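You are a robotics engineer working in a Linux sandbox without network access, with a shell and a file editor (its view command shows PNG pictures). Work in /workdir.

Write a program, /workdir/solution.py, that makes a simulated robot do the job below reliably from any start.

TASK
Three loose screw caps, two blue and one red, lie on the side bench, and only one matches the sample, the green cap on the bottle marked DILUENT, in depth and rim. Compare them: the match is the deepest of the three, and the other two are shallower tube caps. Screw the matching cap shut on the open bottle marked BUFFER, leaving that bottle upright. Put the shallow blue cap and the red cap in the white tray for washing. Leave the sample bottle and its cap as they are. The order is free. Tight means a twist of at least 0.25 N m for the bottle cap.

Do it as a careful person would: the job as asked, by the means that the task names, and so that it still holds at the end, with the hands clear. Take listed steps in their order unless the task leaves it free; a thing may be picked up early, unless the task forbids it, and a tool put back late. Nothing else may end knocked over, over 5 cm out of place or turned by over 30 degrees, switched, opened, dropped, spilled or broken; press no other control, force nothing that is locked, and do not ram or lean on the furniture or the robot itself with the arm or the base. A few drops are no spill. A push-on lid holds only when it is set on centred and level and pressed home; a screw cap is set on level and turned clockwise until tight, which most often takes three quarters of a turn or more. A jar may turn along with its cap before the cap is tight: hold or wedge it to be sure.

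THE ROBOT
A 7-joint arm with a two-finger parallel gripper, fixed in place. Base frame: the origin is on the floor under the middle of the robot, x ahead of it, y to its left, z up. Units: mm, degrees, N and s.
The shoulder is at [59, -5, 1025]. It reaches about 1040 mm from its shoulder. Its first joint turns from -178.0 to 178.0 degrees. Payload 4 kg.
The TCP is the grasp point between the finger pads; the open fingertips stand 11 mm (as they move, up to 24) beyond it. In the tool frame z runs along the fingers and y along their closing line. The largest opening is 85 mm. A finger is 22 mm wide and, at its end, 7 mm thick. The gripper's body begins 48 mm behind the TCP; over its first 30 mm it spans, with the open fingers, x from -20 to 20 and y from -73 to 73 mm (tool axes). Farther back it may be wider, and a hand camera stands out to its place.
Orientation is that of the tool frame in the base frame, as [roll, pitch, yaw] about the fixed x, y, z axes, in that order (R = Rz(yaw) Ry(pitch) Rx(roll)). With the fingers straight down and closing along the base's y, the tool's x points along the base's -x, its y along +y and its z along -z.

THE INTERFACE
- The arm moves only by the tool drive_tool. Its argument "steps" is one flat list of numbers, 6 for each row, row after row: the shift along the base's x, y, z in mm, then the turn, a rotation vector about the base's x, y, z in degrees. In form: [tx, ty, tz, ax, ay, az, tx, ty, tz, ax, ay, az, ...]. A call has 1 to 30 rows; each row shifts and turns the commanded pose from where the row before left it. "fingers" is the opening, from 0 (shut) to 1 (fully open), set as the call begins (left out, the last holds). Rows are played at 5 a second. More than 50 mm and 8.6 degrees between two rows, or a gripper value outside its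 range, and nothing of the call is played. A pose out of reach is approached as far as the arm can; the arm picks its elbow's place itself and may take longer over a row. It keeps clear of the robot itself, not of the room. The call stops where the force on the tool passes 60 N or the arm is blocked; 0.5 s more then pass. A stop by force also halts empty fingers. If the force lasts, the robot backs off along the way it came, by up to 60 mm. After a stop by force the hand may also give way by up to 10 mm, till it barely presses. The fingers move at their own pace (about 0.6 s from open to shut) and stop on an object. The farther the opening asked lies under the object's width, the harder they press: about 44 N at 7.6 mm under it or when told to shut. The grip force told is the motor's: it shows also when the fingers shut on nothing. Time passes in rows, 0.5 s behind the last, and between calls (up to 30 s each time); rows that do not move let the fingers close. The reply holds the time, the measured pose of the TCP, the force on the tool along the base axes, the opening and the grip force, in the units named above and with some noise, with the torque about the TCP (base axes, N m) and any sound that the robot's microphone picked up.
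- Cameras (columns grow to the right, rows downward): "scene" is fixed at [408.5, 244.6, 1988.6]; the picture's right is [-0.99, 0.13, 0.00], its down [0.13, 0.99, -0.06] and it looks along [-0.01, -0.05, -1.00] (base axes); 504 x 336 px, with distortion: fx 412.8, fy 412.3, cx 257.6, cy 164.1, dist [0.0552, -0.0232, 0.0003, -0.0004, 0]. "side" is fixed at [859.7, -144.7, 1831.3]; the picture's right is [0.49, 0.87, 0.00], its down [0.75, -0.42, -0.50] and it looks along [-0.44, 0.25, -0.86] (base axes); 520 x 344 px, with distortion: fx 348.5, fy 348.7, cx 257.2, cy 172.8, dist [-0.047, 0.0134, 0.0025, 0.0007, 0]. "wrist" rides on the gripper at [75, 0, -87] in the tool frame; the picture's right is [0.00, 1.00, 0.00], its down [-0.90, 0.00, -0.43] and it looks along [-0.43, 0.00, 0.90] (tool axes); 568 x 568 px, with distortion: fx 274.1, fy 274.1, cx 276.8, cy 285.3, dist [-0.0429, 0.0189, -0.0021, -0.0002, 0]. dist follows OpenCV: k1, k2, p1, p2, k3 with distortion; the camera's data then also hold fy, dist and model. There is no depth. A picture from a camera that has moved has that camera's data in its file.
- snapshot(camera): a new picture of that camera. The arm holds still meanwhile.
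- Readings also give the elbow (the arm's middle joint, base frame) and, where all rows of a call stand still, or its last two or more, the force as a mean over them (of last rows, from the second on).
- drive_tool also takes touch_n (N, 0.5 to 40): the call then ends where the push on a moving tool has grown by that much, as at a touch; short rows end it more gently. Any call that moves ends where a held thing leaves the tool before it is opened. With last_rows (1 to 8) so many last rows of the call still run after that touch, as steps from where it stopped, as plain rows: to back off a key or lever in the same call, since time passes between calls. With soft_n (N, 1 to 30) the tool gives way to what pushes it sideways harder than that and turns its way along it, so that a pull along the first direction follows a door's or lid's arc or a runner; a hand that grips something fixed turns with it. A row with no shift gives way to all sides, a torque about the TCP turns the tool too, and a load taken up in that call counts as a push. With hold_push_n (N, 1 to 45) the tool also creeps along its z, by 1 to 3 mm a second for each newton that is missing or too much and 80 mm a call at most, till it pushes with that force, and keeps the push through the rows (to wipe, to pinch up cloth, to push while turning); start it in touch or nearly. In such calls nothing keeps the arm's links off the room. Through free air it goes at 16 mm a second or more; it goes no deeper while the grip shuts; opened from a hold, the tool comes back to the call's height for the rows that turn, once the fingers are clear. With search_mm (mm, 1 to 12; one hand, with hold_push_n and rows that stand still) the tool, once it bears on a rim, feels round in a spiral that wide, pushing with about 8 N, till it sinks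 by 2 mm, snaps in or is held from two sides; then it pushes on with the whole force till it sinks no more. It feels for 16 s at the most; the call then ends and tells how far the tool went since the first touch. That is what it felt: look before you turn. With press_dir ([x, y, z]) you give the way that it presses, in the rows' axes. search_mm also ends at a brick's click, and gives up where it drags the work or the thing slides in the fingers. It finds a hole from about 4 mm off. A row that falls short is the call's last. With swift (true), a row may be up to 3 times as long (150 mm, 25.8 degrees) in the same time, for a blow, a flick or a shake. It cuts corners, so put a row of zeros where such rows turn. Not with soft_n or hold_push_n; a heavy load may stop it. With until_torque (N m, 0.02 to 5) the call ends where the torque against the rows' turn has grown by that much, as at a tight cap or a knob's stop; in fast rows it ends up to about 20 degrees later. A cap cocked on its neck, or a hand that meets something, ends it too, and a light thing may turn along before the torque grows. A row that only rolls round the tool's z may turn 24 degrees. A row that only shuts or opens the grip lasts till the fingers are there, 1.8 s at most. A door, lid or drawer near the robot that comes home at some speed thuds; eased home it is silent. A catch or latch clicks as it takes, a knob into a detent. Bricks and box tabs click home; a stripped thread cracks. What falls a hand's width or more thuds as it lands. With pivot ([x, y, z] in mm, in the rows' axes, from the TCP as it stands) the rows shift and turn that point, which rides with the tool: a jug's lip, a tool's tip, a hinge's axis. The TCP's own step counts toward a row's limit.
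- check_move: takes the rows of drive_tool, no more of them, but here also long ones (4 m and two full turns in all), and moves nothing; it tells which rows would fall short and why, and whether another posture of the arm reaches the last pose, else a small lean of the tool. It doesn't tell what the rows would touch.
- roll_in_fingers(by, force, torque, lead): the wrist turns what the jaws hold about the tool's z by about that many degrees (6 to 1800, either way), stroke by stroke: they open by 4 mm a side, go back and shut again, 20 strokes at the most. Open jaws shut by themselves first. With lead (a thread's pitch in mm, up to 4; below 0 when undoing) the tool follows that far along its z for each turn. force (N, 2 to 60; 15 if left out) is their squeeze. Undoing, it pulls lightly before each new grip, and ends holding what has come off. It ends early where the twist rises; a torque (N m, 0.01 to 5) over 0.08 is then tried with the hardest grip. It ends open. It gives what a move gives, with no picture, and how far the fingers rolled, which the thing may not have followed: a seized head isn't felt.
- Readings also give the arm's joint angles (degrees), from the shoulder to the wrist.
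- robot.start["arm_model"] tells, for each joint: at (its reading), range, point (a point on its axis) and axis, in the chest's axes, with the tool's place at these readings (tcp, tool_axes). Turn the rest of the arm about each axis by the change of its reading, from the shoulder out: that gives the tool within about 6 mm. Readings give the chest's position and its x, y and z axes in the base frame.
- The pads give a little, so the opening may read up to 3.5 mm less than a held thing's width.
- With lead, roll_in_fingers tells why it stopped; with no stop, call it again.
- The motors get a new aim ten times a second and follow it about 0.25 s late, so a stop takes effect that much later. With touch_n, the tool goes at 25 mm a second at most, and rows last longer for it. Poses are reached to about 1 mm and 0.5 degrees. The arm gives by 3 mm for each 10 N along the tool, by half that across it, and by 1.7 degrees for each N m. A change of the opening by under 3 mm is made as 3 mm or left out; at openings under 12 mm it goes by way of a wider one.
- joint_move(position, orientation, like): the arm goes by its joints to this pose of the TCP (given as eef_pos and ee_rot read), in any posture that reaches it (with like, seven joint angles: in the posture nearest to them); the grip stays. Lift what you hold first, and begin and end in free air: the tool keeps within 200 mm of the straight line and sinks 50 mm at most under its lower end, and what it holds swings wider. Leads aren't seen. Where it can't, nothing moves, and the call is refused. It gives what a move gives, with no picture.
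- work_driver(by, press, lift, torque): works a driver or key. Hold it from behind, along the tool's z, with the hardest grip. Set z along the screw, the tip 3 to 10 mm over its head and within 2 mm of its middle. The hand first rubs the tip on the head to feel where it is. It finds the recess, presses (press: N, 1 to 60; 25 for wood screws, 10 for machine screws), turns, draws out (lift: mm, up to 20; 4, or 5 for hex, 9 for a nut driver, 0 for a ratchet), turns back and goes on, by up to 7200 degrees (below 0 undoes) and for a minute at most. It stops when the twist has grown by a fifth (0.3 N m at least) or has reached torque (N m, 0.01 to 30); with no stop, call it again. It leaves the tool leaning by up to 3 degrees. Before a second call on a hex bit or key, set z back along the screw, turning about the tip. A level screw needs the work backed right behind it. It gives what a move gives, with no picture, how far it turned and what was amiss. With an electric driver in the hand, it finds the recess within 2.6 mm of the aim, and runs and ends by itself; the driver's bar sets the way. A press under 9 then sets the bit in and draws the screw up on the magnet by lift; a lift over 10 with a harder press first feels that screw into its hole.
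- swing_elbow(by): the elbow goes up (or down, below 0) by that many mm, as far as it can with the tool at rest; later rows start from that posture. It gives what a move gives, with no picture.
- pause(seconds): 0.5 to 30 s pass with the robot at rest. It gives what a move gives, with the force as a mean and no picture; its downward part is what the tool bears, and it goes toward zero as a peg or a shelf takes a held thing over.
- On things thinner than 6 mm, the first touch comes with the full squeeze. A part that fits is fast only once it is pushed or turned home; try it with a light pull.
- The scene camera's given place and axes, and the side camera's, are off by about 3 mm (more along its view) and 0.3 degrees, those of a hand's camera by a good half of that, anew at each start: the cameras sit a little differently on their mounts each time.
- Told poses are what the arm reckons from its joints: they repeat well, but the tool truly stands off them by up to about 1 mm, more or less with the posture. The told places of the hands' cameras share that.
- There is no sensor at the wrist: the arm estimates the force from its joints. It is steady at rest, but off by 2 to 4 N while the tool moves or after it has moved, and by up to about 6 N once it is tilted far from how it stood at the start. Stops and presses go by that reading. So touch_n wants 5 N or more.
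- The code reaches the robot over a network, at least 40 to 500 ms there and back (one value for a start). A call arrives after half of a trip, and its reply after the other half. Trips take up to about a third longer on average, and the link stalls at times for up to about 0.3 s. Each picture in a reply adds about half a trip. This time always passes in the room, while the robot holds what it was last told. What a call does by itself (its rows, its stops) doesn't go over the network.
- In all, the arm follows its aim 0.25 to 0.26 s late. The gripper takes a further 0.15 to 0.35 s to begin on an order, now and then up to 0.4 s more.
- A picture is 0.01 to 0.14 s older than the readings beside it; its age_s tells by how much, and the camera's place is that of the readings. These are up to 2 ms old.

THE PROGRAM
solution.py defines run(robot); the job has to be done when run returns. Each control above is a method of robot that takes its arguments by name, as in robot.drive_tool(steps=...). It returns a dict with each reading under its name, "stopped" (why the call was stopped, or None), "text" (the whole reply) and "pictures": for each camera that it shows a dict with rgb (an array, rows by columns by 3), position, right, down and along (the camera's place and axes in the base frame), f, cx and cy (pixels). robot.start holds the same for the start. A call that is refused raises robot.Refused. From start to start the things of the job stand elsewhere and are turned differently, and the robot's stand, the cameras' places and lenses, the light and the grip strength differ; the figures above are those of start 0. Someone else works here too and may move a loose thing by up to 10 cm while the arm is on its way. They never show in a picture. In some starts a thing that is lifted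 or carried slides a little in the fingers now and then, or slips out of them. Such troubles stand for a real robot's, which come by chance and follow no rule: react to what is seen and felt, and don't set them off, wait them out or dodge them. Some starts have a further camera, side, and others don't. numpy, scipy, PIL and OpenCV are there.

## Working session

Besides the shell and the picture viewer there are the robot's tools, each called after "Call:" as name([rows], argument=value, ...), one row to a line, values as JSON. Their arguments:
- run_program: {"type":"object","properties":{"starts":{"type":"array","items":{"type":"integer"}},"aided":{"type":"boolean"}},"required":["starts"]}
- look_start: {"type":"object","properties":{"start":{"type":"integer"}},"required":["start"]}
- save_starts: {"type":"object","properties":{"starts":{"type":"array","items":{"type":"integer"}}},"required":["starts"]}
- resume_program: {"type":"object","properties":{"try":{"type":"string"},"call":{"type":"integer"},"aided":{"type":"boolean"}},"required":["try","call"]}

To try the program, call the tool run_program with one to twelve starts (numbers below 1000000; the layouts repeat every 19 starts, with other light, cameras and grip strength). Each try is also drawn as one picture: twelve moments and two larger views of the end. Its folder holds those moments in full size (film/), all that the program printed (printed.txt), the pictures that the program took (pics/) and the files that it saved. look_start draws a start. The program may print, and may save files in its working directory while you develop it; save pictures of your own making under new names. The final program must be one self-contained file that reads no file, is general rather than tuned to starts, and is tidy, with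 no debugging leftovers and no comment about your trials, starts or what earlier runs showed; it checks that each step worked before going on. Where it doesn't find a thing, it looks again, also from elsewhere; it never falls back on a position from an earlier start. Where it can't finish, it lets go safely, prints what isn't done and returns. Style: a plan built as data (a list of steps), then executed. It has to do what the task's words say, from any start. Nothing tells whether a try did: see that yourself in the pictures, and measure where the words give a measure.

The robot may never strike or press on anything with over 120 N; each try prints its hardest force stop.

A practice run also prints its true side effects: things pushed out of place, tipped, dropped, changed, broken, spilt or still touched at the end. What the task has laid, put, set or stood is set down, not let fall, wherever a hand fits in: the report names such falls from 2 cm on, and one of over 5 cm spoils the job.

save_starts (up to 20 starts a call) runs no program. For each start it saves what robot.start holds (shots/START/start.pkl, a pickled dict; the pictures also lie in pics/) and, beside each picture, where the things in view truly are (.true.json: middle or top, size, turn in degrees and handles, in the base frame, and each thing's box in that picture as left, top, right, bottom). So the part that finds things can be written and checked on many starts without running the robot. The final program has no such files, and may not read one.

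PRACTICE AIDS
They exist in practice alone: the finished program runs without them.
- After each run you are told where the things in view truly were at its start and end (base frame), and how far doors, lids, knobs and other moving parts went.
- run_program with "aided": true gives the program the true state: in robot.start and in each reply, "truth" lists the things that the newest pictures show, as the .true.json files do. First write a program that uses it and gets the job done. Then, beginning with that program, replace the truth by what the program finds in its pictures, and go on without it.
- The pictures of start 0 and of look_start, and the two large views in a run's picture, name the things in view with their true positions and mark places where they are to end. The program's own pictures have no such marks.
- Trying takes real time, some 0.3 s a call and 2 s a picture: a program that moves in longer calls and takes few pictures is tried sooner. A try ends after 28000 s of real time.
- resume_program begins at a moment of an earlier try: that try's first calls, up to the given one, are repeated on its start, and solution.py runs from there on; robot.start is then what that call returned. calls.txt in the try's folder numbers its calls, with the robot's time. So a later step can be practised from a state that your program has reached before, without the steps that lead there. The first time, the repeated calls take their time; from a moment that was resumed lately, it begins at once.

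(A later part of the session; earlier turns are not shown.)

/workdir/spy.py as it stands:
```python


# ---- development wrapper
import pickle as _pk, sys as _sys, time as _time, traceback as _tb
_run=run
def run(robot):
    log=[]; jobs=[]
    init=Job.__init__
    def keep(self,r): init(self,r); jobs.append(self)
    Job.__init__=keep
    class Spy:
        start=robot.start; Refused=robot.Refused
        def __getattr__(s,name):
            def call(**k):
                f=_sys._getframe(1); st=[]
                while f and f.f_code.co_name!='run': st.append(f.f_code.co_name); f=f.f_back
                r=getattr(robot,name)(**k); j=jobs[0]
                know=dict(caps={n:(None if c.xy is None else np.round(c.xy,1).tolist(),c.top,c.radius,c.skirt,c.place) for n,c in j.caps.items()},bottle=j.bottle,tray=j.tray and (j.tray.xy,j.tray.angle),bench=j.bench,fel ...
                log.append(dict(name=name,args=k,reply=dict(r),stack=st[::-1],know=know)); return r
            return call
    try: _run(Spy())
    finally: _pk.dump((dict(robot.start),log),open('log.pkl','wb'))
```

```bash
cd /workdir && wc main.py spy.py && cat main.py
```

```text
 1085  5694 50739 main.py
   22    68  1040 spy.py
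 1107  5762 51779 total
"""Screw the deepest of three loose caps on the BUFFER bottle and put the other two in the tray.

Everything is found with the wrist camera and looked at again just before it is touched.
The job is the list PLAN at the end of the file. Units: mm, degrees, N, N m.
"""
import contextlib
import itertools
import math
from dataclasses import dataclass
from typing import Callable

import cv2
import numpy as np
from scipy.optimize import least_squares
from scipy.spatial.transform import Rotation

# Sizes of the things. Heights count from the bench top.
USUAL_BENCH_HEIGHT = 900.0
TUBE_CAP_DEPTH, BOTTLE_CAP_DEPTH = 12.0, 16.0
TUBE_CAP_RADIUS, BOTTLE_CAP_RADIUS = 18.0, 17.25
BOTTLE_RADIUS, SHOULDER_HEIGHT = 31.0, 108.0
COLLAR_RADIUS, COLLAR_HEIGHT = 15.65, 117.0
RIM_HEIGHT, SEAT_HEIGHT, CAPPED_HEIGHT = 133.0, 124.0, 136.5
THREAD_PITCH = 4.0
TRAY_LENGTH, TRAY_WIDTH, TRAY_HEIGHT, TRAY_FLOOR = 125.0, 83.0, 42.0, 4.0

# The hand and the arm.
FULL_OPENING = 85.0
PALM_DEPTH = 48.0
UPRIGHT_REACH = 610.0       # out to here the hand can stand upright over the bottle
SPIN_LIMIT = 140

# How the job is done.
TRAVEL_HEIGHT = 185.0
CAP_OPENING = 52.0
TOUCH_FORCE, GUARD_FORCE, SEAT_FORCE, PRESS_FORCE = 6, 8, 9, 52
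STROKE = 72
TIGHT_TWIST = 0.25
TRIES = 4


class Trouble(Exception):
    """Something is not as the step needs it."""


def wrap(angle):
    return (angle + 180) % 360 - 180


def unit(angle):
    return np.array([math.cos(math.radians(angle)), math.sin(math.radians(angle))])


def distance(a, b):
    return float(np.linalg.norm(np.asarray(a)[:2] - np.asarray(b)[:2]))


def tip_reach(opening):
    """How far the fingertips stand beyond the TCP."""
    return float(np.interp(opening, [0, 35, 50, 70, 85], [24, 23, 21, 16.5, 11]))


# ---------------------------------------------------------------------------------- the arm

class Arm:
    """Moves the hand. A pose is a position, a spin about the fingers' axis (0 with the camera on
    the far side) and a lean of the fingers away from the robot, which lengthens the reach."""

    def __init__(self, robot):
        self.robot = robot
        self.state = robot.start
        model = robot.start["arm_model"]
        joints = np.array(model["point"]) + robot.start["chest position"]
        self.foot = joints[0, :2]
        self.shoulder_height = joints[1, 2]
        self.upper_arm = np.linalg.norm(joints[3] - joints[1])
        self.forearm = np.linalg.norm(joints[5] - joints[3])
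        self.hand = np.linalg.norm(np.array(model["tcp"]) - model["point"][5])
        self.wrist_limit = model["range"][5][1]

    @property
    def position(self):
        return np.array(self.state["eef_pos"], float)

    @property
    def rotation(self):
        return Rotation.from_euler("xyz", self.state["ee_rot"], degrees=True)

    @property
    def opening(self):
        return self.state["grip_width"]

    def radius(self, point):
        return distance(point, self.foot)

    def bearing(self, point):
        return math.degrees(math.atan2(point[1] - self.foot[1], point[0] - self.foot[0]))

    def orientation(self, point, spin, lean):
        upward = Rotation.from_euler("ZYZ", [self.bearing(point), -lean, spin], degrees=True)
        return upward * Rotation.from_euler("x", 180, degrees=True)

    def spin_and_lean(self):
        facing = Rotation.from_euler("z", -self.bearing(self.position), degrees=True)
        axes = (facing * self.rotation).as_matrix()
        lean = math.degrees(math.atan2(axes[0, 2], -axes[2, 2]))
        front = Rotation.from_euler("y", lean, degrees=True).apply(axes[:, 0])
        last_joint = self.state["joint angles"][6]
        return last_joint + wrap(math.degrees(math.atan2(front[1], front[0])) - last_joint), lean

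    def bends(self, point, lean):
        """Shoulder, elbow and wrist angles for a pose, or None where it is out of reach."""
        out = self.radius(point) - self.hand * math.sin(math.radians(lean))
        up = point[2] + self.hand * math.cos(math.radians(lean)) - self.shoulder_height
        a, b = self.upper_arm, self.forearm
        cosine = (out ** 2 + up ** 2 - a ** 2 - b ** 2) / (2 * a * b)
        if not -0.8 < cosine < 0.95:
            return None
        elbow = math.acos(cosine)
        shoulder = math.atan2(out, up) - math.atan2(b * math.sin(elbow), a + b * cosine)
        shoulder, elbow = math.degrees(shoulder), math.degrees(elbow)
        wrist = 180 - lean - shoulder - elbow
        return (shoulder, elbow, wrist) if wrist < self.wrist_limit - 3 else None

    def least_lean(self, point, at_least=0):
        for lean in range(max(0, round(at_least)), 60):
            if self.bends(point, lean):
                return lean
        raise Trouble("a place is out of reach")

    def drive(self, rows, **options):
        """Plays up to 30 rows; tells whether the call was stopped."""
        self.state = self.robot.drive_tool(steps=[float(v) for row in rows for v in row], **options)
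        return bool(self.state["stopped"])

    def set_opening(self, opening):
        self.drive([[0] * 6], fingers=opening / FULL_OPENING)

    def untwist(self, point, spin, lean):
        """Goes by the joints to a pose, with the whole arm in one upright plane, if there is a way."""
        lean = self.least_lean(point, lean)
        shoulder, elbow, wrist = self.bends(point, lean)
        with contextlib.suppress(self.robot.Refused):
            self.state = self.robot.joint_move(
                position=[float(v) for v in point],
                orientation=self.orientation(point, spin, lean).as_euler("xyz", degrees=True).tolist(),
                like=[self.bearing(point), shoulder, 0, elbow, 0, wrist, float(spin)])

    def rows_to(self, goal, spin, lean, step):
        start, (first_spin, first_lean) = self.position, self.spin_and_lean()
        turn = abs(spin - first_spin + wrap(self.bearing(goal) - self.bearing(start))) + abs(lean - first_lean)
        count = max(1, math.ceil(np.linalg.norm(goal - start) / step), math.ceil(turn / 7))
        while True:
            rows, before = [], self.rotation
            for share in np.arange(1, count + 1) / count:
                point = start + share * (goal - start)
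                tilt = first_lean + share * (lean - first_lean)
                if not self.bends(point, tilt):
                    tilt = self.least_lean(point, tilt)
                after = self.orientation(point, first_spin + share * (spin - first_spin), tilt)
                rows.append([*(goal - start) / count, *(after * before.inv()).as_rotvec(degrees=True)])
                before = after
            if max(np.linalg.norm(row[3:]) for row in rows) < 8.3 or count > 120:
                return rows
            count += 2

    def go(self, point, spin=None, lean=0, step=40, within=2.5, guarded=False):
        """Goes straight to a pose. A guarded move gives up at a light touch."""
        point = np.array(point, float)
        spin = self.spin_and_lean()[0] if spin is None else spin
        lean = self.least_lean(point, lean)
        options = {"touch_n": GUARD_FORCE} if guarded else {}
        for _ in range(7):
            before = self.position
            if abs(self.state["joint angles"][2]) > 45 and before[2] > USUAL_BENCH_HEIGHT + TRAVEL_HEIGHT - 10:
                self.untwist(before, *self.spin_and_lean())
            stopped = self.drive(self.rows_to(point, spin, lean, step)[:30], **options)
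            if stopped and not (guarded and np.linalg.norm(self.position - before) > 2):
                raise Trouble("a move was stopped")
            off = np.linalg.norm(self.position - point)
            askew = math.degrees((self.rotation.inv() * self.orientation(point, spin, lean)).magnitude())
            if off < within and askew < 1:
                return
        if off > 2.5 or askew > 1.5:
            raise Trouble("a move fell short")

    def rise_to(self, height):
        if self.position[2] < height - 3:
            spin, lean = self.spin_and_lean()
            self.go([*self.position[:2], height], spin, lean if lean > 2 else 0)

    def feel_down(self, lowest):
        """Sinks slowly, at most to a height; tells whether something bears the hand."""
        touched_at = None
        for _ in range(8):
            rows = min(30, int(self.position[2] - lowest))
            if rows < 1:
                break
            if self.drive([[0, 0, -1, 0, 0, 0]] * rows, touch_n=TOUCH_FORCE):
                if touched_at is not None and touched_at - self.position[2] < 1.5:
                    return True
                touched_at = self.position[2]
        return False

    def press_rows(self, force, turn=0.0):
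        """A short move toward pushing down with a force, turning meanwhile. It gives way sideways
        and takes out the tilt that pushing gives the hand."""
        felt = np.array(self.state["ft_force"])
        sink = np.clip(0.45 * (force - felt[2]), -10, 10) * (0.5 if turn else 1)
        aside = 0.12 * felt[:2] * (felt[2] > 20)
        level = np.degrees(np.cross(self.rotation.apply([0, 0, 1]), [0, 0, -1]))
        if self.drive([np.array([*aside, -sink, *level[:2], turn]) / 3] * 3, pivot=[0, 0, PALM_DEPTH]):
            raise Trouble("a push was stopped")

    def push(self, force):
        for _ in range(8):
            if abs(self.state["ft_force"][2] - force) < 2.5:
                return
            self.press_rows(force)

    def twist(self, force=None):
        """Turns the hand clockwise by one stroke, pushing if told; returns the mean opposing torque."""
        torques = []
        for _ in range(STROKE // 9):
            self.press_rows(force or self.state["ft_force"][2], turn=-9)
            torques.append(self.state["moment"][2])
        return float(np.mean(torques[2:]))


# ---------------------------------------------------------------------------------- pictures

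class View:
    """An undistorted, white-balanced wrist picture with the hand masked out."""

    def __init__(self, picture, arm):
        self.matrix = np.array([[picture["f"], 0, picture["cx"]],
                                [0, picture.get("fy", picture["f"]), picture["cy"]], [0, 0, 1.0]])
        self.told = (np.array(picture["position"], float),
                     np.array([picture["right"], picture["down"], picture["along"]], float))
        self.eye, self.axes = self.told
        self.position, self.rotation = arm.position, arm.rotation
        raw, lens = np.asarray(picture["rgb"]), np.array(picture.get("dist", [0] * 5), float)
        rgb = cv2.undistort(raw, self.matrix, lens).astype(np.float32)
        valid = cv2.undistort(np.full(raw.shape[:2], 255, np.uint8), self.matrix, lens) > 250
        valid &= self.past_hand(valid.shape, arm.opening)
        valid[[0, -1]] = valid[:, [0, -1]] = False
        self.valid = valid.astype(np.float32)

        tones = rgb[valid][::7]
        tones = tones[(tones.min(1) > 40) & (tones.max(1) < 235)]
        gain = np.median(tones[:, 1:2] / tones, axis=0) if len(tones) else np.ones(3)
        self.rgb = np.minimum(rgb * gain / gain.min(), 255).astype(np.float32)
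        red, green, blue = cv2.split(self.rgb)
        self.light = np.log((red + green + blue) / 3 + 20)
        self.colour = {"blue": np.minimum(blue - red, 2.2 * (blue - green)),
                       "red": red - green - 1.2 * np.maximum(green - blue, 0),
                       "green": green - np.maximum(red, blue)}

    def past_hand(self, shape, opening):
        """The pixels above the fingers and between them."""
        def pixel(*point):
            return self.project(self.position + self.rotation.apply(point))

        tip = tip_reach(opening)
        row, column = np.indices(shape)
        between = (column > pixel(-11, -opening / 2, tip)[0] + 2) & (column < pixel(-11, opening / 2, tip)[0] - 2)
        return (row < pixel(11, 0, tip)[1] - 5) | (between & (row < pixel(20, 0, -PALM_DEPTH)[1] - 8))

    def remount(self, mount):
        """Corrects the camera's place by a shift and a rotation vector in the tool's axes."""
        eye, axes = self.told
        self.eye = eye + self.rotation.apply(mount[:3])
        self.axes = Rotation.from_rotvec(self.rotation.apply(mount[3:6]), degrees=True).apply(axes)

    def project(self, points):
        seen = (np.asarray(points, float) - self.eye) @ self.axes.T @ self.matrix.T
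        return seen[..., :2] / seen[..., 2:]

    def faces(self, points):
        return ((points - self.eye) @ self.axes[2]).min() > 20

    def hit(self, pixels, height):
        """Where the pixels' rays meet a level plane."""
        rays = np.column_stack([pixels, np.ones(len(pixels))]) @ np.linalg.inv(self.matrix).T @ self.axes
        return self.eye[:2] + rays[:, :2] * (height - self.eye[2]) / rays[:, 2:]

    def plan(self, image, grid, height):
        """The image laid out on a grid in a level plane."""
        place = np.array([[grid.cell, 0, grid.corner[0] - self.eye[0]],
                          [0, grid.cell, grid.corner[1] - self.eye[1]], [0, 0, height - self.eye[2]]])
        return cv2.warpPerspective(image, self.matrix @ self.axes @ place, grid.shape,
                                   flags=cv2.INTER_LINEAR | cv2.WARP_INVERSE_MAP)

    def spokes(self, colour, xy, height, radii):
        """Pixels and colour values along the unhidden spokes round a point."""
        directions = np.array([unit(a) for a in range(0, 360, 6)])
        flat = xy + directions[:, None] * radii[:, None]
        points = np.dstack([flat, np.full(flat.shape[:2], height)])
        if not self.faces(points):
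            return []
        pixels = self.project(points).astype(np.float32)
        clear = cv2.remap(self.valid, pixels, None, cv2.INTER_LINEAR).min(1) > 0.99
        return zip(pixels[clear], cv2.remap(self.colour[colour], pixels, None, cv2.INTER_LINEAR)[clear])


class Grid:
    """A square of cells on the bench."""

    def __init__(self, middle, half, cell):
        self.corner, self.cell = np.asarray(middle)[:2] - half, cell
        self.shape = (int(2 * half / cell),) * 2

    def zeros(self):
        return np.zeros(self.shape, np.float32)

    def xy(self, column_and_row):
        return self.corner + self.cell * np.asarray(column_and_row)


def masked_blur(image, mask, sigma):
    return cv2.GaussianBlur(image * mask, (0, 0), sigma) / (cv2.GaussianBlur(mask, (0, 0), sigma) + 1e-6)


# Round patterns: the least colour that counts, and bands of (inner radius, outer radius, weight).
DISC = 20, [(0, 14, 1), (24, 31, -1.5)]
RING = 12, [(0, 9, -0.7), (14.3, 16.9, 1), (22, 26, -0.7)]


def find_spots(views, colour, pattern, heights, middle, half, count=1, least_score=0.12):
    """Places (xy, height) where the views agree on a coloured pattern, best first. Each one found
    is wiped from the pictures, so that it isn't found again at another height."""
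    grid, (threshold, bands) = Grid(middle, half, 2.5), pattern
< truncated lines 337-757 >
...e("not all three caps were found")
        shallow, deep = sorted((self.caps["shallow"], self.caps["matching"]), key=lambda cap: cap.top)
        red = self.caps["red"]
        lead = deep.top - max(shallow.top, red.top)
        if not 2 < lead < 8 or abs(shallow.top - red.top) > 2:
            self.calibrated = False
            raise Trouble("the caps' depths are not clear")
        deep.depth = BOTTLE_CAP_DEPTH
        self.caps.update(shallow=shallow, matching=deep)
        self.bench = float(np.mean([cap.top - cap.depth for cap in self.caps.values()]))
        self.compared = True

    # ------------------------------------------------------------------ handling caps

    def check_grip(self):
        """Notes a cap that has left the fingers."""
        if self.held and not 25 < self.arm.opening < 41:
            cap, self.held = self.held, None
            cap.xy, cap.place = self.arm.position[:2], "unknown"
            raise Trouble(f"a {cap.colour} cap is not in the fingers")

    def grasp_pose(self, point, ahead):
        """TCP position and lean that bring the place `ahead` of the TCP on a point, as upright as
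        the reach allows, with room to come down on it."""
        for lean in range(45):
            position = point - ahead * self.arm.orientation(point, 0, lean).apply([0, 0, 1])
            if self.arm.bends(position, lean) and self.arm.bends(position + [0, 0, 40], lean):
                return position, lean
        raise Trouble("a thing is out of reach")

    def pick_up(self, cap):
        if cap is self.held:
            return
        if cap.place == "unknown":
            raise Trouble(f"a {cap.colour} cap was not found")
        arm, support = self.arm, cap.top - cap.depth + self.felt_above_seen

        def pose():
            return self.grasp_pose(np.array([*cap.xy, support + 9]), 18)

        position, lean = pose()
        spin = 0 if lean > 3 else self.freest_spin(position, CAP_OPENING)
        self.travel(cap.xy, spin)
        arm.set_opening(CAP_OPENING)
        for height in (65, 22):
            cap.xy = self.sight_cap(self.look(), cap)
            position = pose()[0]
            arm.go(position + [0, 0, height], spin, lean, within=0.9 if height < 30 else 2.5, guarded=True)
        arm.go(position + [0, 0, 3], spin, lean, guarded=True)

        tips = tip_reach(CAP_OPENING)
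        if not arm.feel_down(support + tips - 8) or arm.position[2] > support + tips + 7:
            raise Trouble(f"the fingertips did not find the bench beside a {cap.colour} cap")
        if lean == 0 and abs(cap.top - cap.depth - self.bench) < 2:
            self.felt_above_seen = arm.position[2] - tips - self.bench
        support = arm.position[2] - tips
        arm.go([*position[:2], support + tips + 5.5], spin, lean, within=1.2)
        arm.set_opening(0)
        self.held, cap.place = cap, "hand"
        self.grip_height, self.picked_at = arm.position[2] - support, (arm.position, spin, lean)
        self.check_grip()
        arm.rise_to(self.felt(TRAVEL_HEIGHT))
        self.check_grip()

    def sight_held(self, view):
        """How far the held cap sits ahead of the fingers' middle, and how far it has slid up."""
        cap, front = self.held, view.rotation.apply([1, 0, 0])[:2]
        radius = BOTTLE_CAP_RADIUS if cap.depth == BOTTLE_CAP_DEPTH else TUBE_CAP_RADIUS
        top = view.position[2] - self.grip_height + cap.depth - self.felt_above_seen
        pixels = held_outline(view, cap.colour)
        if len(pixels) < 20:
            return 0.0, 0.0
        ahead, slid = least_squares(
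            lambda at: outline_misfit(view, pixels, view.position[:2] + at[0] * front, top + at[1], radius, cap.depth),
            [0.0, 0.0], loss="soft_l1", f_scale=0.3, bounds=(-14, 14)).x
        sure = ahead ** 2 / (ahead ** 2 + 1.5 ** 2)     # a small offset is mostly the picture's error
        return sure * ahead, slid - (1 - sure) * ahead

    def release(self, opening, place):
        cap, self.held = self.held, None
        self.arm.set_opening(opening)
        cap.place = place
        self.arm.rise_to(self.felt(TRAVEL_HEIGHT))

    def put_back(self):
        """Sets a held cap down where it was picked up."""
        if self.held:
            position, spin, lean = self.picked_at
            self.travel(position[:2], spin)
            self.arm.go(position + [0, 0, 12], spin, lean, guarded=True)
            self.arm.feel_down(position[2] - 8)
            self.release(CAP_OPENING, "bench")

    def tray_slot(self):
        """A free half of the tray and a spin that keeps the fingers across it."""
        others = [cap.xy for cap in self.caps.values() if cap.place == "tray"]
        obstacles, options = self.obstacles(self.tray.xy), []
        obstacles = obstacles[obstacles[:, 2] > self.bench + TRAY_HEIGHT + 8]
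        for side, half_turn in itertools.product((-24, 24), (0, 180)):
            xy = self.tray.xy + side * unit(self.tray.angle)
            yaw = self.tray.angle + half_turn
            spin = wrap(yaw - self.arm.bearing(xy))
            if abs(spin) <= SPIN_LIMIT:
                taken = sum(max(0.0, 45 - distance(xy, other)) for other in others)
                room = hand_crowding(obstacles, np.array([*xy, self.bench + 28]), yaw, 43)
                options.append((100 * taken + room + 0.001 * abs(spin), xy, spin))
        return min(options, key=lambda option: option[0])[1:]

    def put_in_tray(self, name):
        arm, cap = self.arm, self.caps[name]
        if self.tray is None:
            raise Trouble("the tray was not found")
        self.pick_up(cap)

        _, spin = self.tray_slot()
        view = self.look_from_side(self.tray.xy, spin)
        score, xy, angle = find_tray([view], self.bench + TRAY_HEIGHT, self.tray.xy, 100, 1.0,
                                     self.tray.angle + np.arange(-6, 6.1))
        if score < 0.5 or distance(xy, self.tray.xy) > 12:
            raise Trouble("the tray is not where it was")
        self.tray = Tray(xy, angle)

        slot, spin = self.tray_slot()
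        ahead, slid = self.sight_held(view)
        xy = slot - ahead * unit(arm.bearing(slot) + spin)
        on_floor = self.felt(TRAY_FLOOR) + max(self.grip_height - slid, tip_reach(arm.opening))
        self.travel(xy, spin)
        arm.go([*xy, on_floor + TRAY_HEIGHT + 12], spin, guarded=True)
        arm.go([*xy, on_floor + 9], spin, guarded=True)
        self.check_grip()
        if not arm.feel_down(on_floor - 12) or arm.position[2] > on_floor + 8:
            raise Trouble("the cap did not come down on the tray's floor")
        self.release(arm.opening + 7, "tray")

        cap.xy, cap.top = slot, self.bench + TRAY_FLOOR + cap.depth
        cap.xy = self.sight_cap(self.look_from_side(slot, spin), cap)

    # ------------------------------------------------------------------ the bottle

    def carry_bottle(self, goal):
        """Carries the bottle by its neck, or its cap, just clear of the bench."""
        arm, start = self.arm, self.bottle
        neck = self.felt(127)
        lean = max(self.grasp_pose(np.array([*xy, neck]), 17)[1] for xy in (start, goal))

        def pose(xy, ahead=17):
            point = np.array([*xy, neck])
            return point - ahead * arm.orientation(point, 0, lean).apply([0, 0, 1])

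        arm.set_opening(60)
        self.travel(pose(start, 60)[:2], 0)
        arm.go(pose(start, 60), 0, lean)
        arm.go(pose(start), 0, lean, within=1.2, guarded=True)
        arm.set_opening(0)
        try:
            if not 22 < arm.opening < 41:
                raise Trouble("the fingers did not close on the bottle's neck")
            arm.go(pose(start) + [0, 0, 10], 0, lean, step=2)
            arm.go(pose(goal) + [0, 0, 10], 0, lean, step=8, guarded=True)
        finally:
            if arm.opening > 20:
                arm.feel_down(pose(goal)[2] - 8)
            arm.set_opening(60)
            arm.rise_to(self.felt(TRAVEL_HEIGHT))
        self.note_bottle(goal)
        self.sight_bottle()

    def fetch_bottle(self):
        """Brings the bottle to free bench within the upright hand's reach."""
        arm = self.arm
        self.put_back()
        self.sight_bottle()
        obstacles = self.obstacles(self.bottle, self.bottle)
        bench_area = cv2.convexHull(np.float32(self.standing_places))
        goals = [arm.foot + (UPRIGHT_REACH - nearer) * unit(arm.bearing(self.bottle) + aside)
                 for nearer in range(25, 130, 20) for aside in range(-20, 21, 2)]
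        goals = [xy for xy in goals if cv2.pointPolygonTest(bench_area, tuple(map(float, xy)), True) > -10]
        if not goals:
            raise Trouble("no place for the bottle is known within reach")

        def cost(xy):
            room = crowding(np.linalg.norm(obstacles[:, :2] - xy, axis=1) - 55)
            return path_crowding(obstacles, self.bottle, xy) + 0.2 * room + 0.02 * distance(xy, self.bottle)

        if self.bottle_home is None:
            self.bottle_home = self.bottle
        self.carry_bottle(min(goals, key=cost))

    def return_bottle(self):
        self.sight_bottle()
        if distance(self.bottle, self.bottle_home) > 15:
            self.carry_bottle(self.bottle_home)
        self.bottle_home = None

    def reach_bottle(self):
        if self.bottle is None:
            raise Trouble("the bottle was not found")
        if self.arm.radius(self.bottle) > UPRIGHT_REACH:
            self.fetch_bottle()

    def seat_cap(self):
        """Lowers the held cap over the neck, trying round about while it lands on the rim.
        Returns the cap's offset from the TCP."""
        arm, front = self.arm, unit(self.arm.bearing(self.bottle) + SPIN_LIMIT)
        side = np.array([-front[1], front[0]])
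        view = self.look_from_side(self.bottle, SPIN_LIMIT)
        self.sight_collar(view)
        ahead, slid = self.sight_held(view)
        on_rim, seated = (self.felt(height) + self.grip_height - slid for height in (RIM_HEIGHT, SEAT_HEIGHT))
        self.travel(self.bottle, SPIN_LIMIT)
        for forward, aside in [(0, 0), (2.5, 0), (-2.5, 0), (0, 2.2), (0, -2.2), (5, 0), (-5, 0)]:
            arm.rise_to(on_rim + 10)
            arm.go([*self.bottle - (ahead + forward) * front - aside * side, on_rim + 10], SPIN_LIMIT,
                   within=0.6, guarded=True)
            touched = arm.feel_down(seated - 11)
            self.check_grip()
            if not touched:
                raise Trouble("the cap did not meet the bottle")
            if arm.position[2] < (seated + on_rim) / 2:
                return ahead * front
        raise Trouble("the cap did not go over the neck")

    def screw_on(self):
        """Sets the matching cap on the bottle and runs it down the thread with the fingers."""
        arm, cap = self.arm, self.caps["matching"]
        self.reach_bottle()
        self.pick_up(cap)
        self.sight_bottle()
        offset = self.seat_cap()
        axis, turn = arm.position[:2] + offset, [0, 0, -THREAD_PITCH * 7.7 / 360, 0, 0, -7.7]
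        try:
            for _ in range(4):
                arm.push(SEAT_FORCE)
                if arm.drive([turn] * 9, pivot=[*map(float, axis - arm.position[:2]), 0]):
                    break
            arm.push(0)
        finally:
            self.release(CAP_OPENING, "bottle")
            cap.xy, cap.top = self.bottle, self.bench + CAPPED_HEIGHT

    def palm_stroke(self):
        """Twists the cap once under the palm. The push wedges the bottle against the bench, so that
        it turns along only once the cap is tight. Returns the twist, and whether the cap is down."""
        arm, on_cap = self.arm, self.felt(CAPPED_HEIGHT) - PALM_DEPTH
        self.sight_bottle()
        arm.set_opening(FULL_OPENING)
        spin = self.freest_spin(np.array([*self.bottle, on_cap]), FULL_OPENING, sweep=STROKE)
        self.travel(self.bottle, spin)
        idle = arm.twist()
        self.travel(self.bottle, spin)
        arm.go([*self.bottle, on_cap + 16], spin, within=1.0, guarded=True)
        if not arm.feel_down(on_cap - 6) or arm.position[2] > on_cap + 7:
            raise Trouble("the palm did not come down on a seated cap")
        try:
            arm.push(PRESS_FORCE)
            return arm.twist(PRESS_FORCE) - idle, arm.position[2] < on_cap + 2
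        finally:
            arm.push(0)
            arm.go([*arm.position[:2], on_cap + 16], step=10)
            arm.rise_to(self.felt(TRAVEL_HEIGHT))

    def tighten(self):
        self.reach_bottle()
        for _ in range(6):
            twist, down = self.palm_stroke()
            if down and twist >= TIGHT_TWIST:
                print(f"The cap took a twist of about {twist:.2f} N m.")
                self.tight = True
                return
        raise Trouble("the cap does not come down and tight")

    # ------------------------------------------------------------------ recovering

    def recover(self):
        """Backs off and looks over the whole bench again."""
        with contextlib.suppress(Trouble):
            self.check_grip()
        if not self.held and self.arm.opening < 25:
            self.arm.set_opening(43)
        self.survey()


# ---------------------------------------------------------------------------------- the plan

@dataclass
class Step:
    name: str
    action: Callable
    done: Callable
    ready: Callable = lambda job: job.compared


def placed(name, place):
    return lambda job: job.caps[name].place == place


PLAN = [
    Step("compare the three caps", Job.compare_caps, done=lambda job: job.compared, ready=lambda job: True),
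    Step("put the red cap in the tray", lambda job: job.put_in_tray("red"), done=placed("red", "tray")),
    Step("put the shallow blue cap in the tray", lambda job: job.put_in_tray("shallow"), done=placed("shallow", "tray")),
    Step("screw the matching cap on the bottle", Job.screw_on, done=placed("matching", "bottle")),
    Step("tighten the cap", Job.tighten, done=lambda job: job.tight, ready=placed("matching", "bottle")),
    Step("stand the bottle back in its place", Job.return_bottle, done=lambda job: job.bottle_home is None),
]


def attempt(job, name, action):
    try:
        action(job)
        return True
    except (Trouble, job.robot.Refused) as trouble:
        print(f"Trying to {name}: {trouble}.")
        return False


def look_over(job):
    return any(attempt(job, "look over the bench", Job.recover) for _ in range(3))


def run(robot):
    job = Job(robot)
    look_over(job)
    for _ in range(2):
        for step in PLAN:
            for _ in range(TRIES):
                if step.ready(job) and not step.done(job) and not attempt(job, step.name, step.action):
                    look_over(job)
            attempt(job, "set the cap down", Job.put_back)
        look_over(job)
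        undone = [step.name for step in PLAN if not step.done(job)]
        if not undone:
            break
    print("Not done: " + "; ".join(undone) + "." if undone else "Done.")
```

```bash
cd /workdir && cat spy.py an.py ed.py off.py crops.py; ls runs | tail -8
```

```text
# ---- development wrapper
import pickle as _pk, sys as _sys, time as _time, traceback as _tb
_run=run
def run(robot):
    log=[]; jobs=[]
    init=Job.__init__
    def keep(self,r): init(self,r); jobs.append(self)
    Job.__init__=keep
    class Spy:
        start=robot.start; Refused=robot.Refused
        def __getattr__(s,name):
            def call(**k):
                f=_sys._getframe(1); st=[]
                while f and f.f_code.co_name!='run': st.append(f.f_code.co_name); f=f.f_back
                r=getattr(robot,name)(**k); j=jobs[0]
                know=dict(caps={n:(None if c.xy is None else np.round(c.xy,1).tolist(),c.top,c.radius,c.skirt,c.place) for n,c in j.caps.items()},bottle=j.bottle,tray=j.tray and (j.tray.xy,j.tray.angle),bench=j.bench,felt=j.felt_above_seen,mount=j.mount,grip=j.grip_height)
                log.append(dict(name=name,args=k,reply=dict(r),stack=st[::-1],know=know)); return r
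            return call
    try: _run(Spy())
    finally: _pk.dump((dict(robot.start),log),open('log.pkl','wb'))
import pickle,sys,numpy as np,itertools
def load(run): return pickle.load(open(f'runs/{run}/log.pkl','rb'))
def things(r):
    t=r.get('truth') or []
    return t.get('things',t) if isinstance(t,dict) else t
def line(i,e):
    r=e['reply']; s='>'.join(x for x in e['stack'] if x not in('attempt','<lambda>','<genexpr>','look_over','call','drive'))[-52:]
    if e['name']=='snapshot':
        T=[t for t in things(r) if t['name'] in('buffer bottle','bottle cap')]
        b=[t for t in T if t['name']=='buffer bottle']; ex=''
        if b and len(T)>1:
            b=b[0]; c=min((t for t in T if t['name']=='bottle cap'),key=lambda t:np.linalg.norm(np.array(t['centre'])-b['centre']))
            ex=f"B{b['centre']} y{b['yaw']} t{b['tilt']} C{c['centre']} t{c['tilt']} rel {(c['yaw']-b['yaw'])%360}"
        return f'{i} {s} {ex}'
    return f"{i} {s} {r['eef_pos']} {r['ee_rot']} F{r['ft_force']} Mz{r['moment'][2]} w{r['grip_width']} {'STOP' if r['stopped'] else ''}"
if __name__=='__main__':
    st,L=load(sys.argv[1])
    if len(sys.argv)==2:
        for k,g in itertools.groupby(enumerate(L),key=lambda x:[s for s in x[1]['stack'] if s not in('attempt','<lambda>','<genexpr>','look_over')][0]):
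            g=list(g); print(k,g[0][0],g[-1][0],end='; ')
    else:
        for i in range(int(sys.argv[2]),min(len(L),int(sys.argv[3])+1)):
            if len(sys.argv)<5 or any(w in L[i]['stack'] for w in sys.argv[4:]): print(line(i,L[i]))
import re
def sub(old,new,f='main.py'):
    s=open(f).read(); assert s.count(old)==1,(s.count(old),old[:60]); open(f,'w').write(s.replace(old,new))
def between(start,end,new,f='main.py'):
    s=open(f).read(); assert s.count(start)==1,(s.count(start),start); i=s.index(start); j=s.index(end,i+len(start)); open(f,'w').write(s[:i]+new+s[j:])
import main as m, numpy as np, pickle, itertools, cv2
from an import *
from scipy.spatial.transform import Rotation as Rot
class FA:
    def __init__(s,r): s.position=np.array(r['eef_pos']); s.rotation=Rot.from_euler('xyz',r['ee_rot'],degrees=True); s.opening=r['grip_width']
def view(L,i,mount=None):
    j=i
    while 'eef_pos' not in L[j]['reply']: j-=1
    v=m.View(L[i]['reply']['pictures']['wrist'],FA(L[j]['reply'])); v.remount(L[-1]['know']['mount'] if mount is None else mount); return v
def surveys(L):
    I=[i for i,e in enumerate(L) if e['name']=='snapshot' and e['stack'][-2]=='survey']
    return [I[k:k+10] for k in range(0,len(I),10)]
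def middle(st):
    s=st['pictures']['scene']; e,a=np.array(s['position']),np.array(s['along']); return (e+a*(900-e[2])/a[2])[:2]
import sys,cv2,numpy as np
from an import *
# crops.py out ncol x0 y0 x1 y1 scale run:i ...
out,nc=sys.argv[1],int(sys.argv[2]); x0,y0,x1,y1=map(int,sys.argv[3:7]); sc=float(sys.argv[7]); ims=[]; C={}
for t in sys.argv[8:]:
    run,i=t.split(':')
    if run not in C: C[run]=load(run)[1]
    for j in i.split(','):
        im=cv2.cvtColor(C[run][int(j)]['reply']['pictures']['wrist']['rgb'],cv2.COLOR_RGB2BGR)[y0:y1,x0:x1]
        im=cv2.resize(im,None,fx=sc,fy=sc,interpolation=cv2.INTER_CUBIC); cv2.putText(im,f'{run[4:]}:{j}',(3,14),0,.5,(0,255,255),1); ims.append(im)
while len(ims)%nc: ims.append(np.zeros_like(ims[0]))
cv2.imwrite(out,np.vstack([np.hstack(ims[i:i+nc]) for i in range(0,len(ims),nc)]))
020_start26
020_start27
020_start28
021_start9
022_start16
022_start6
023_start6
023_start9
```

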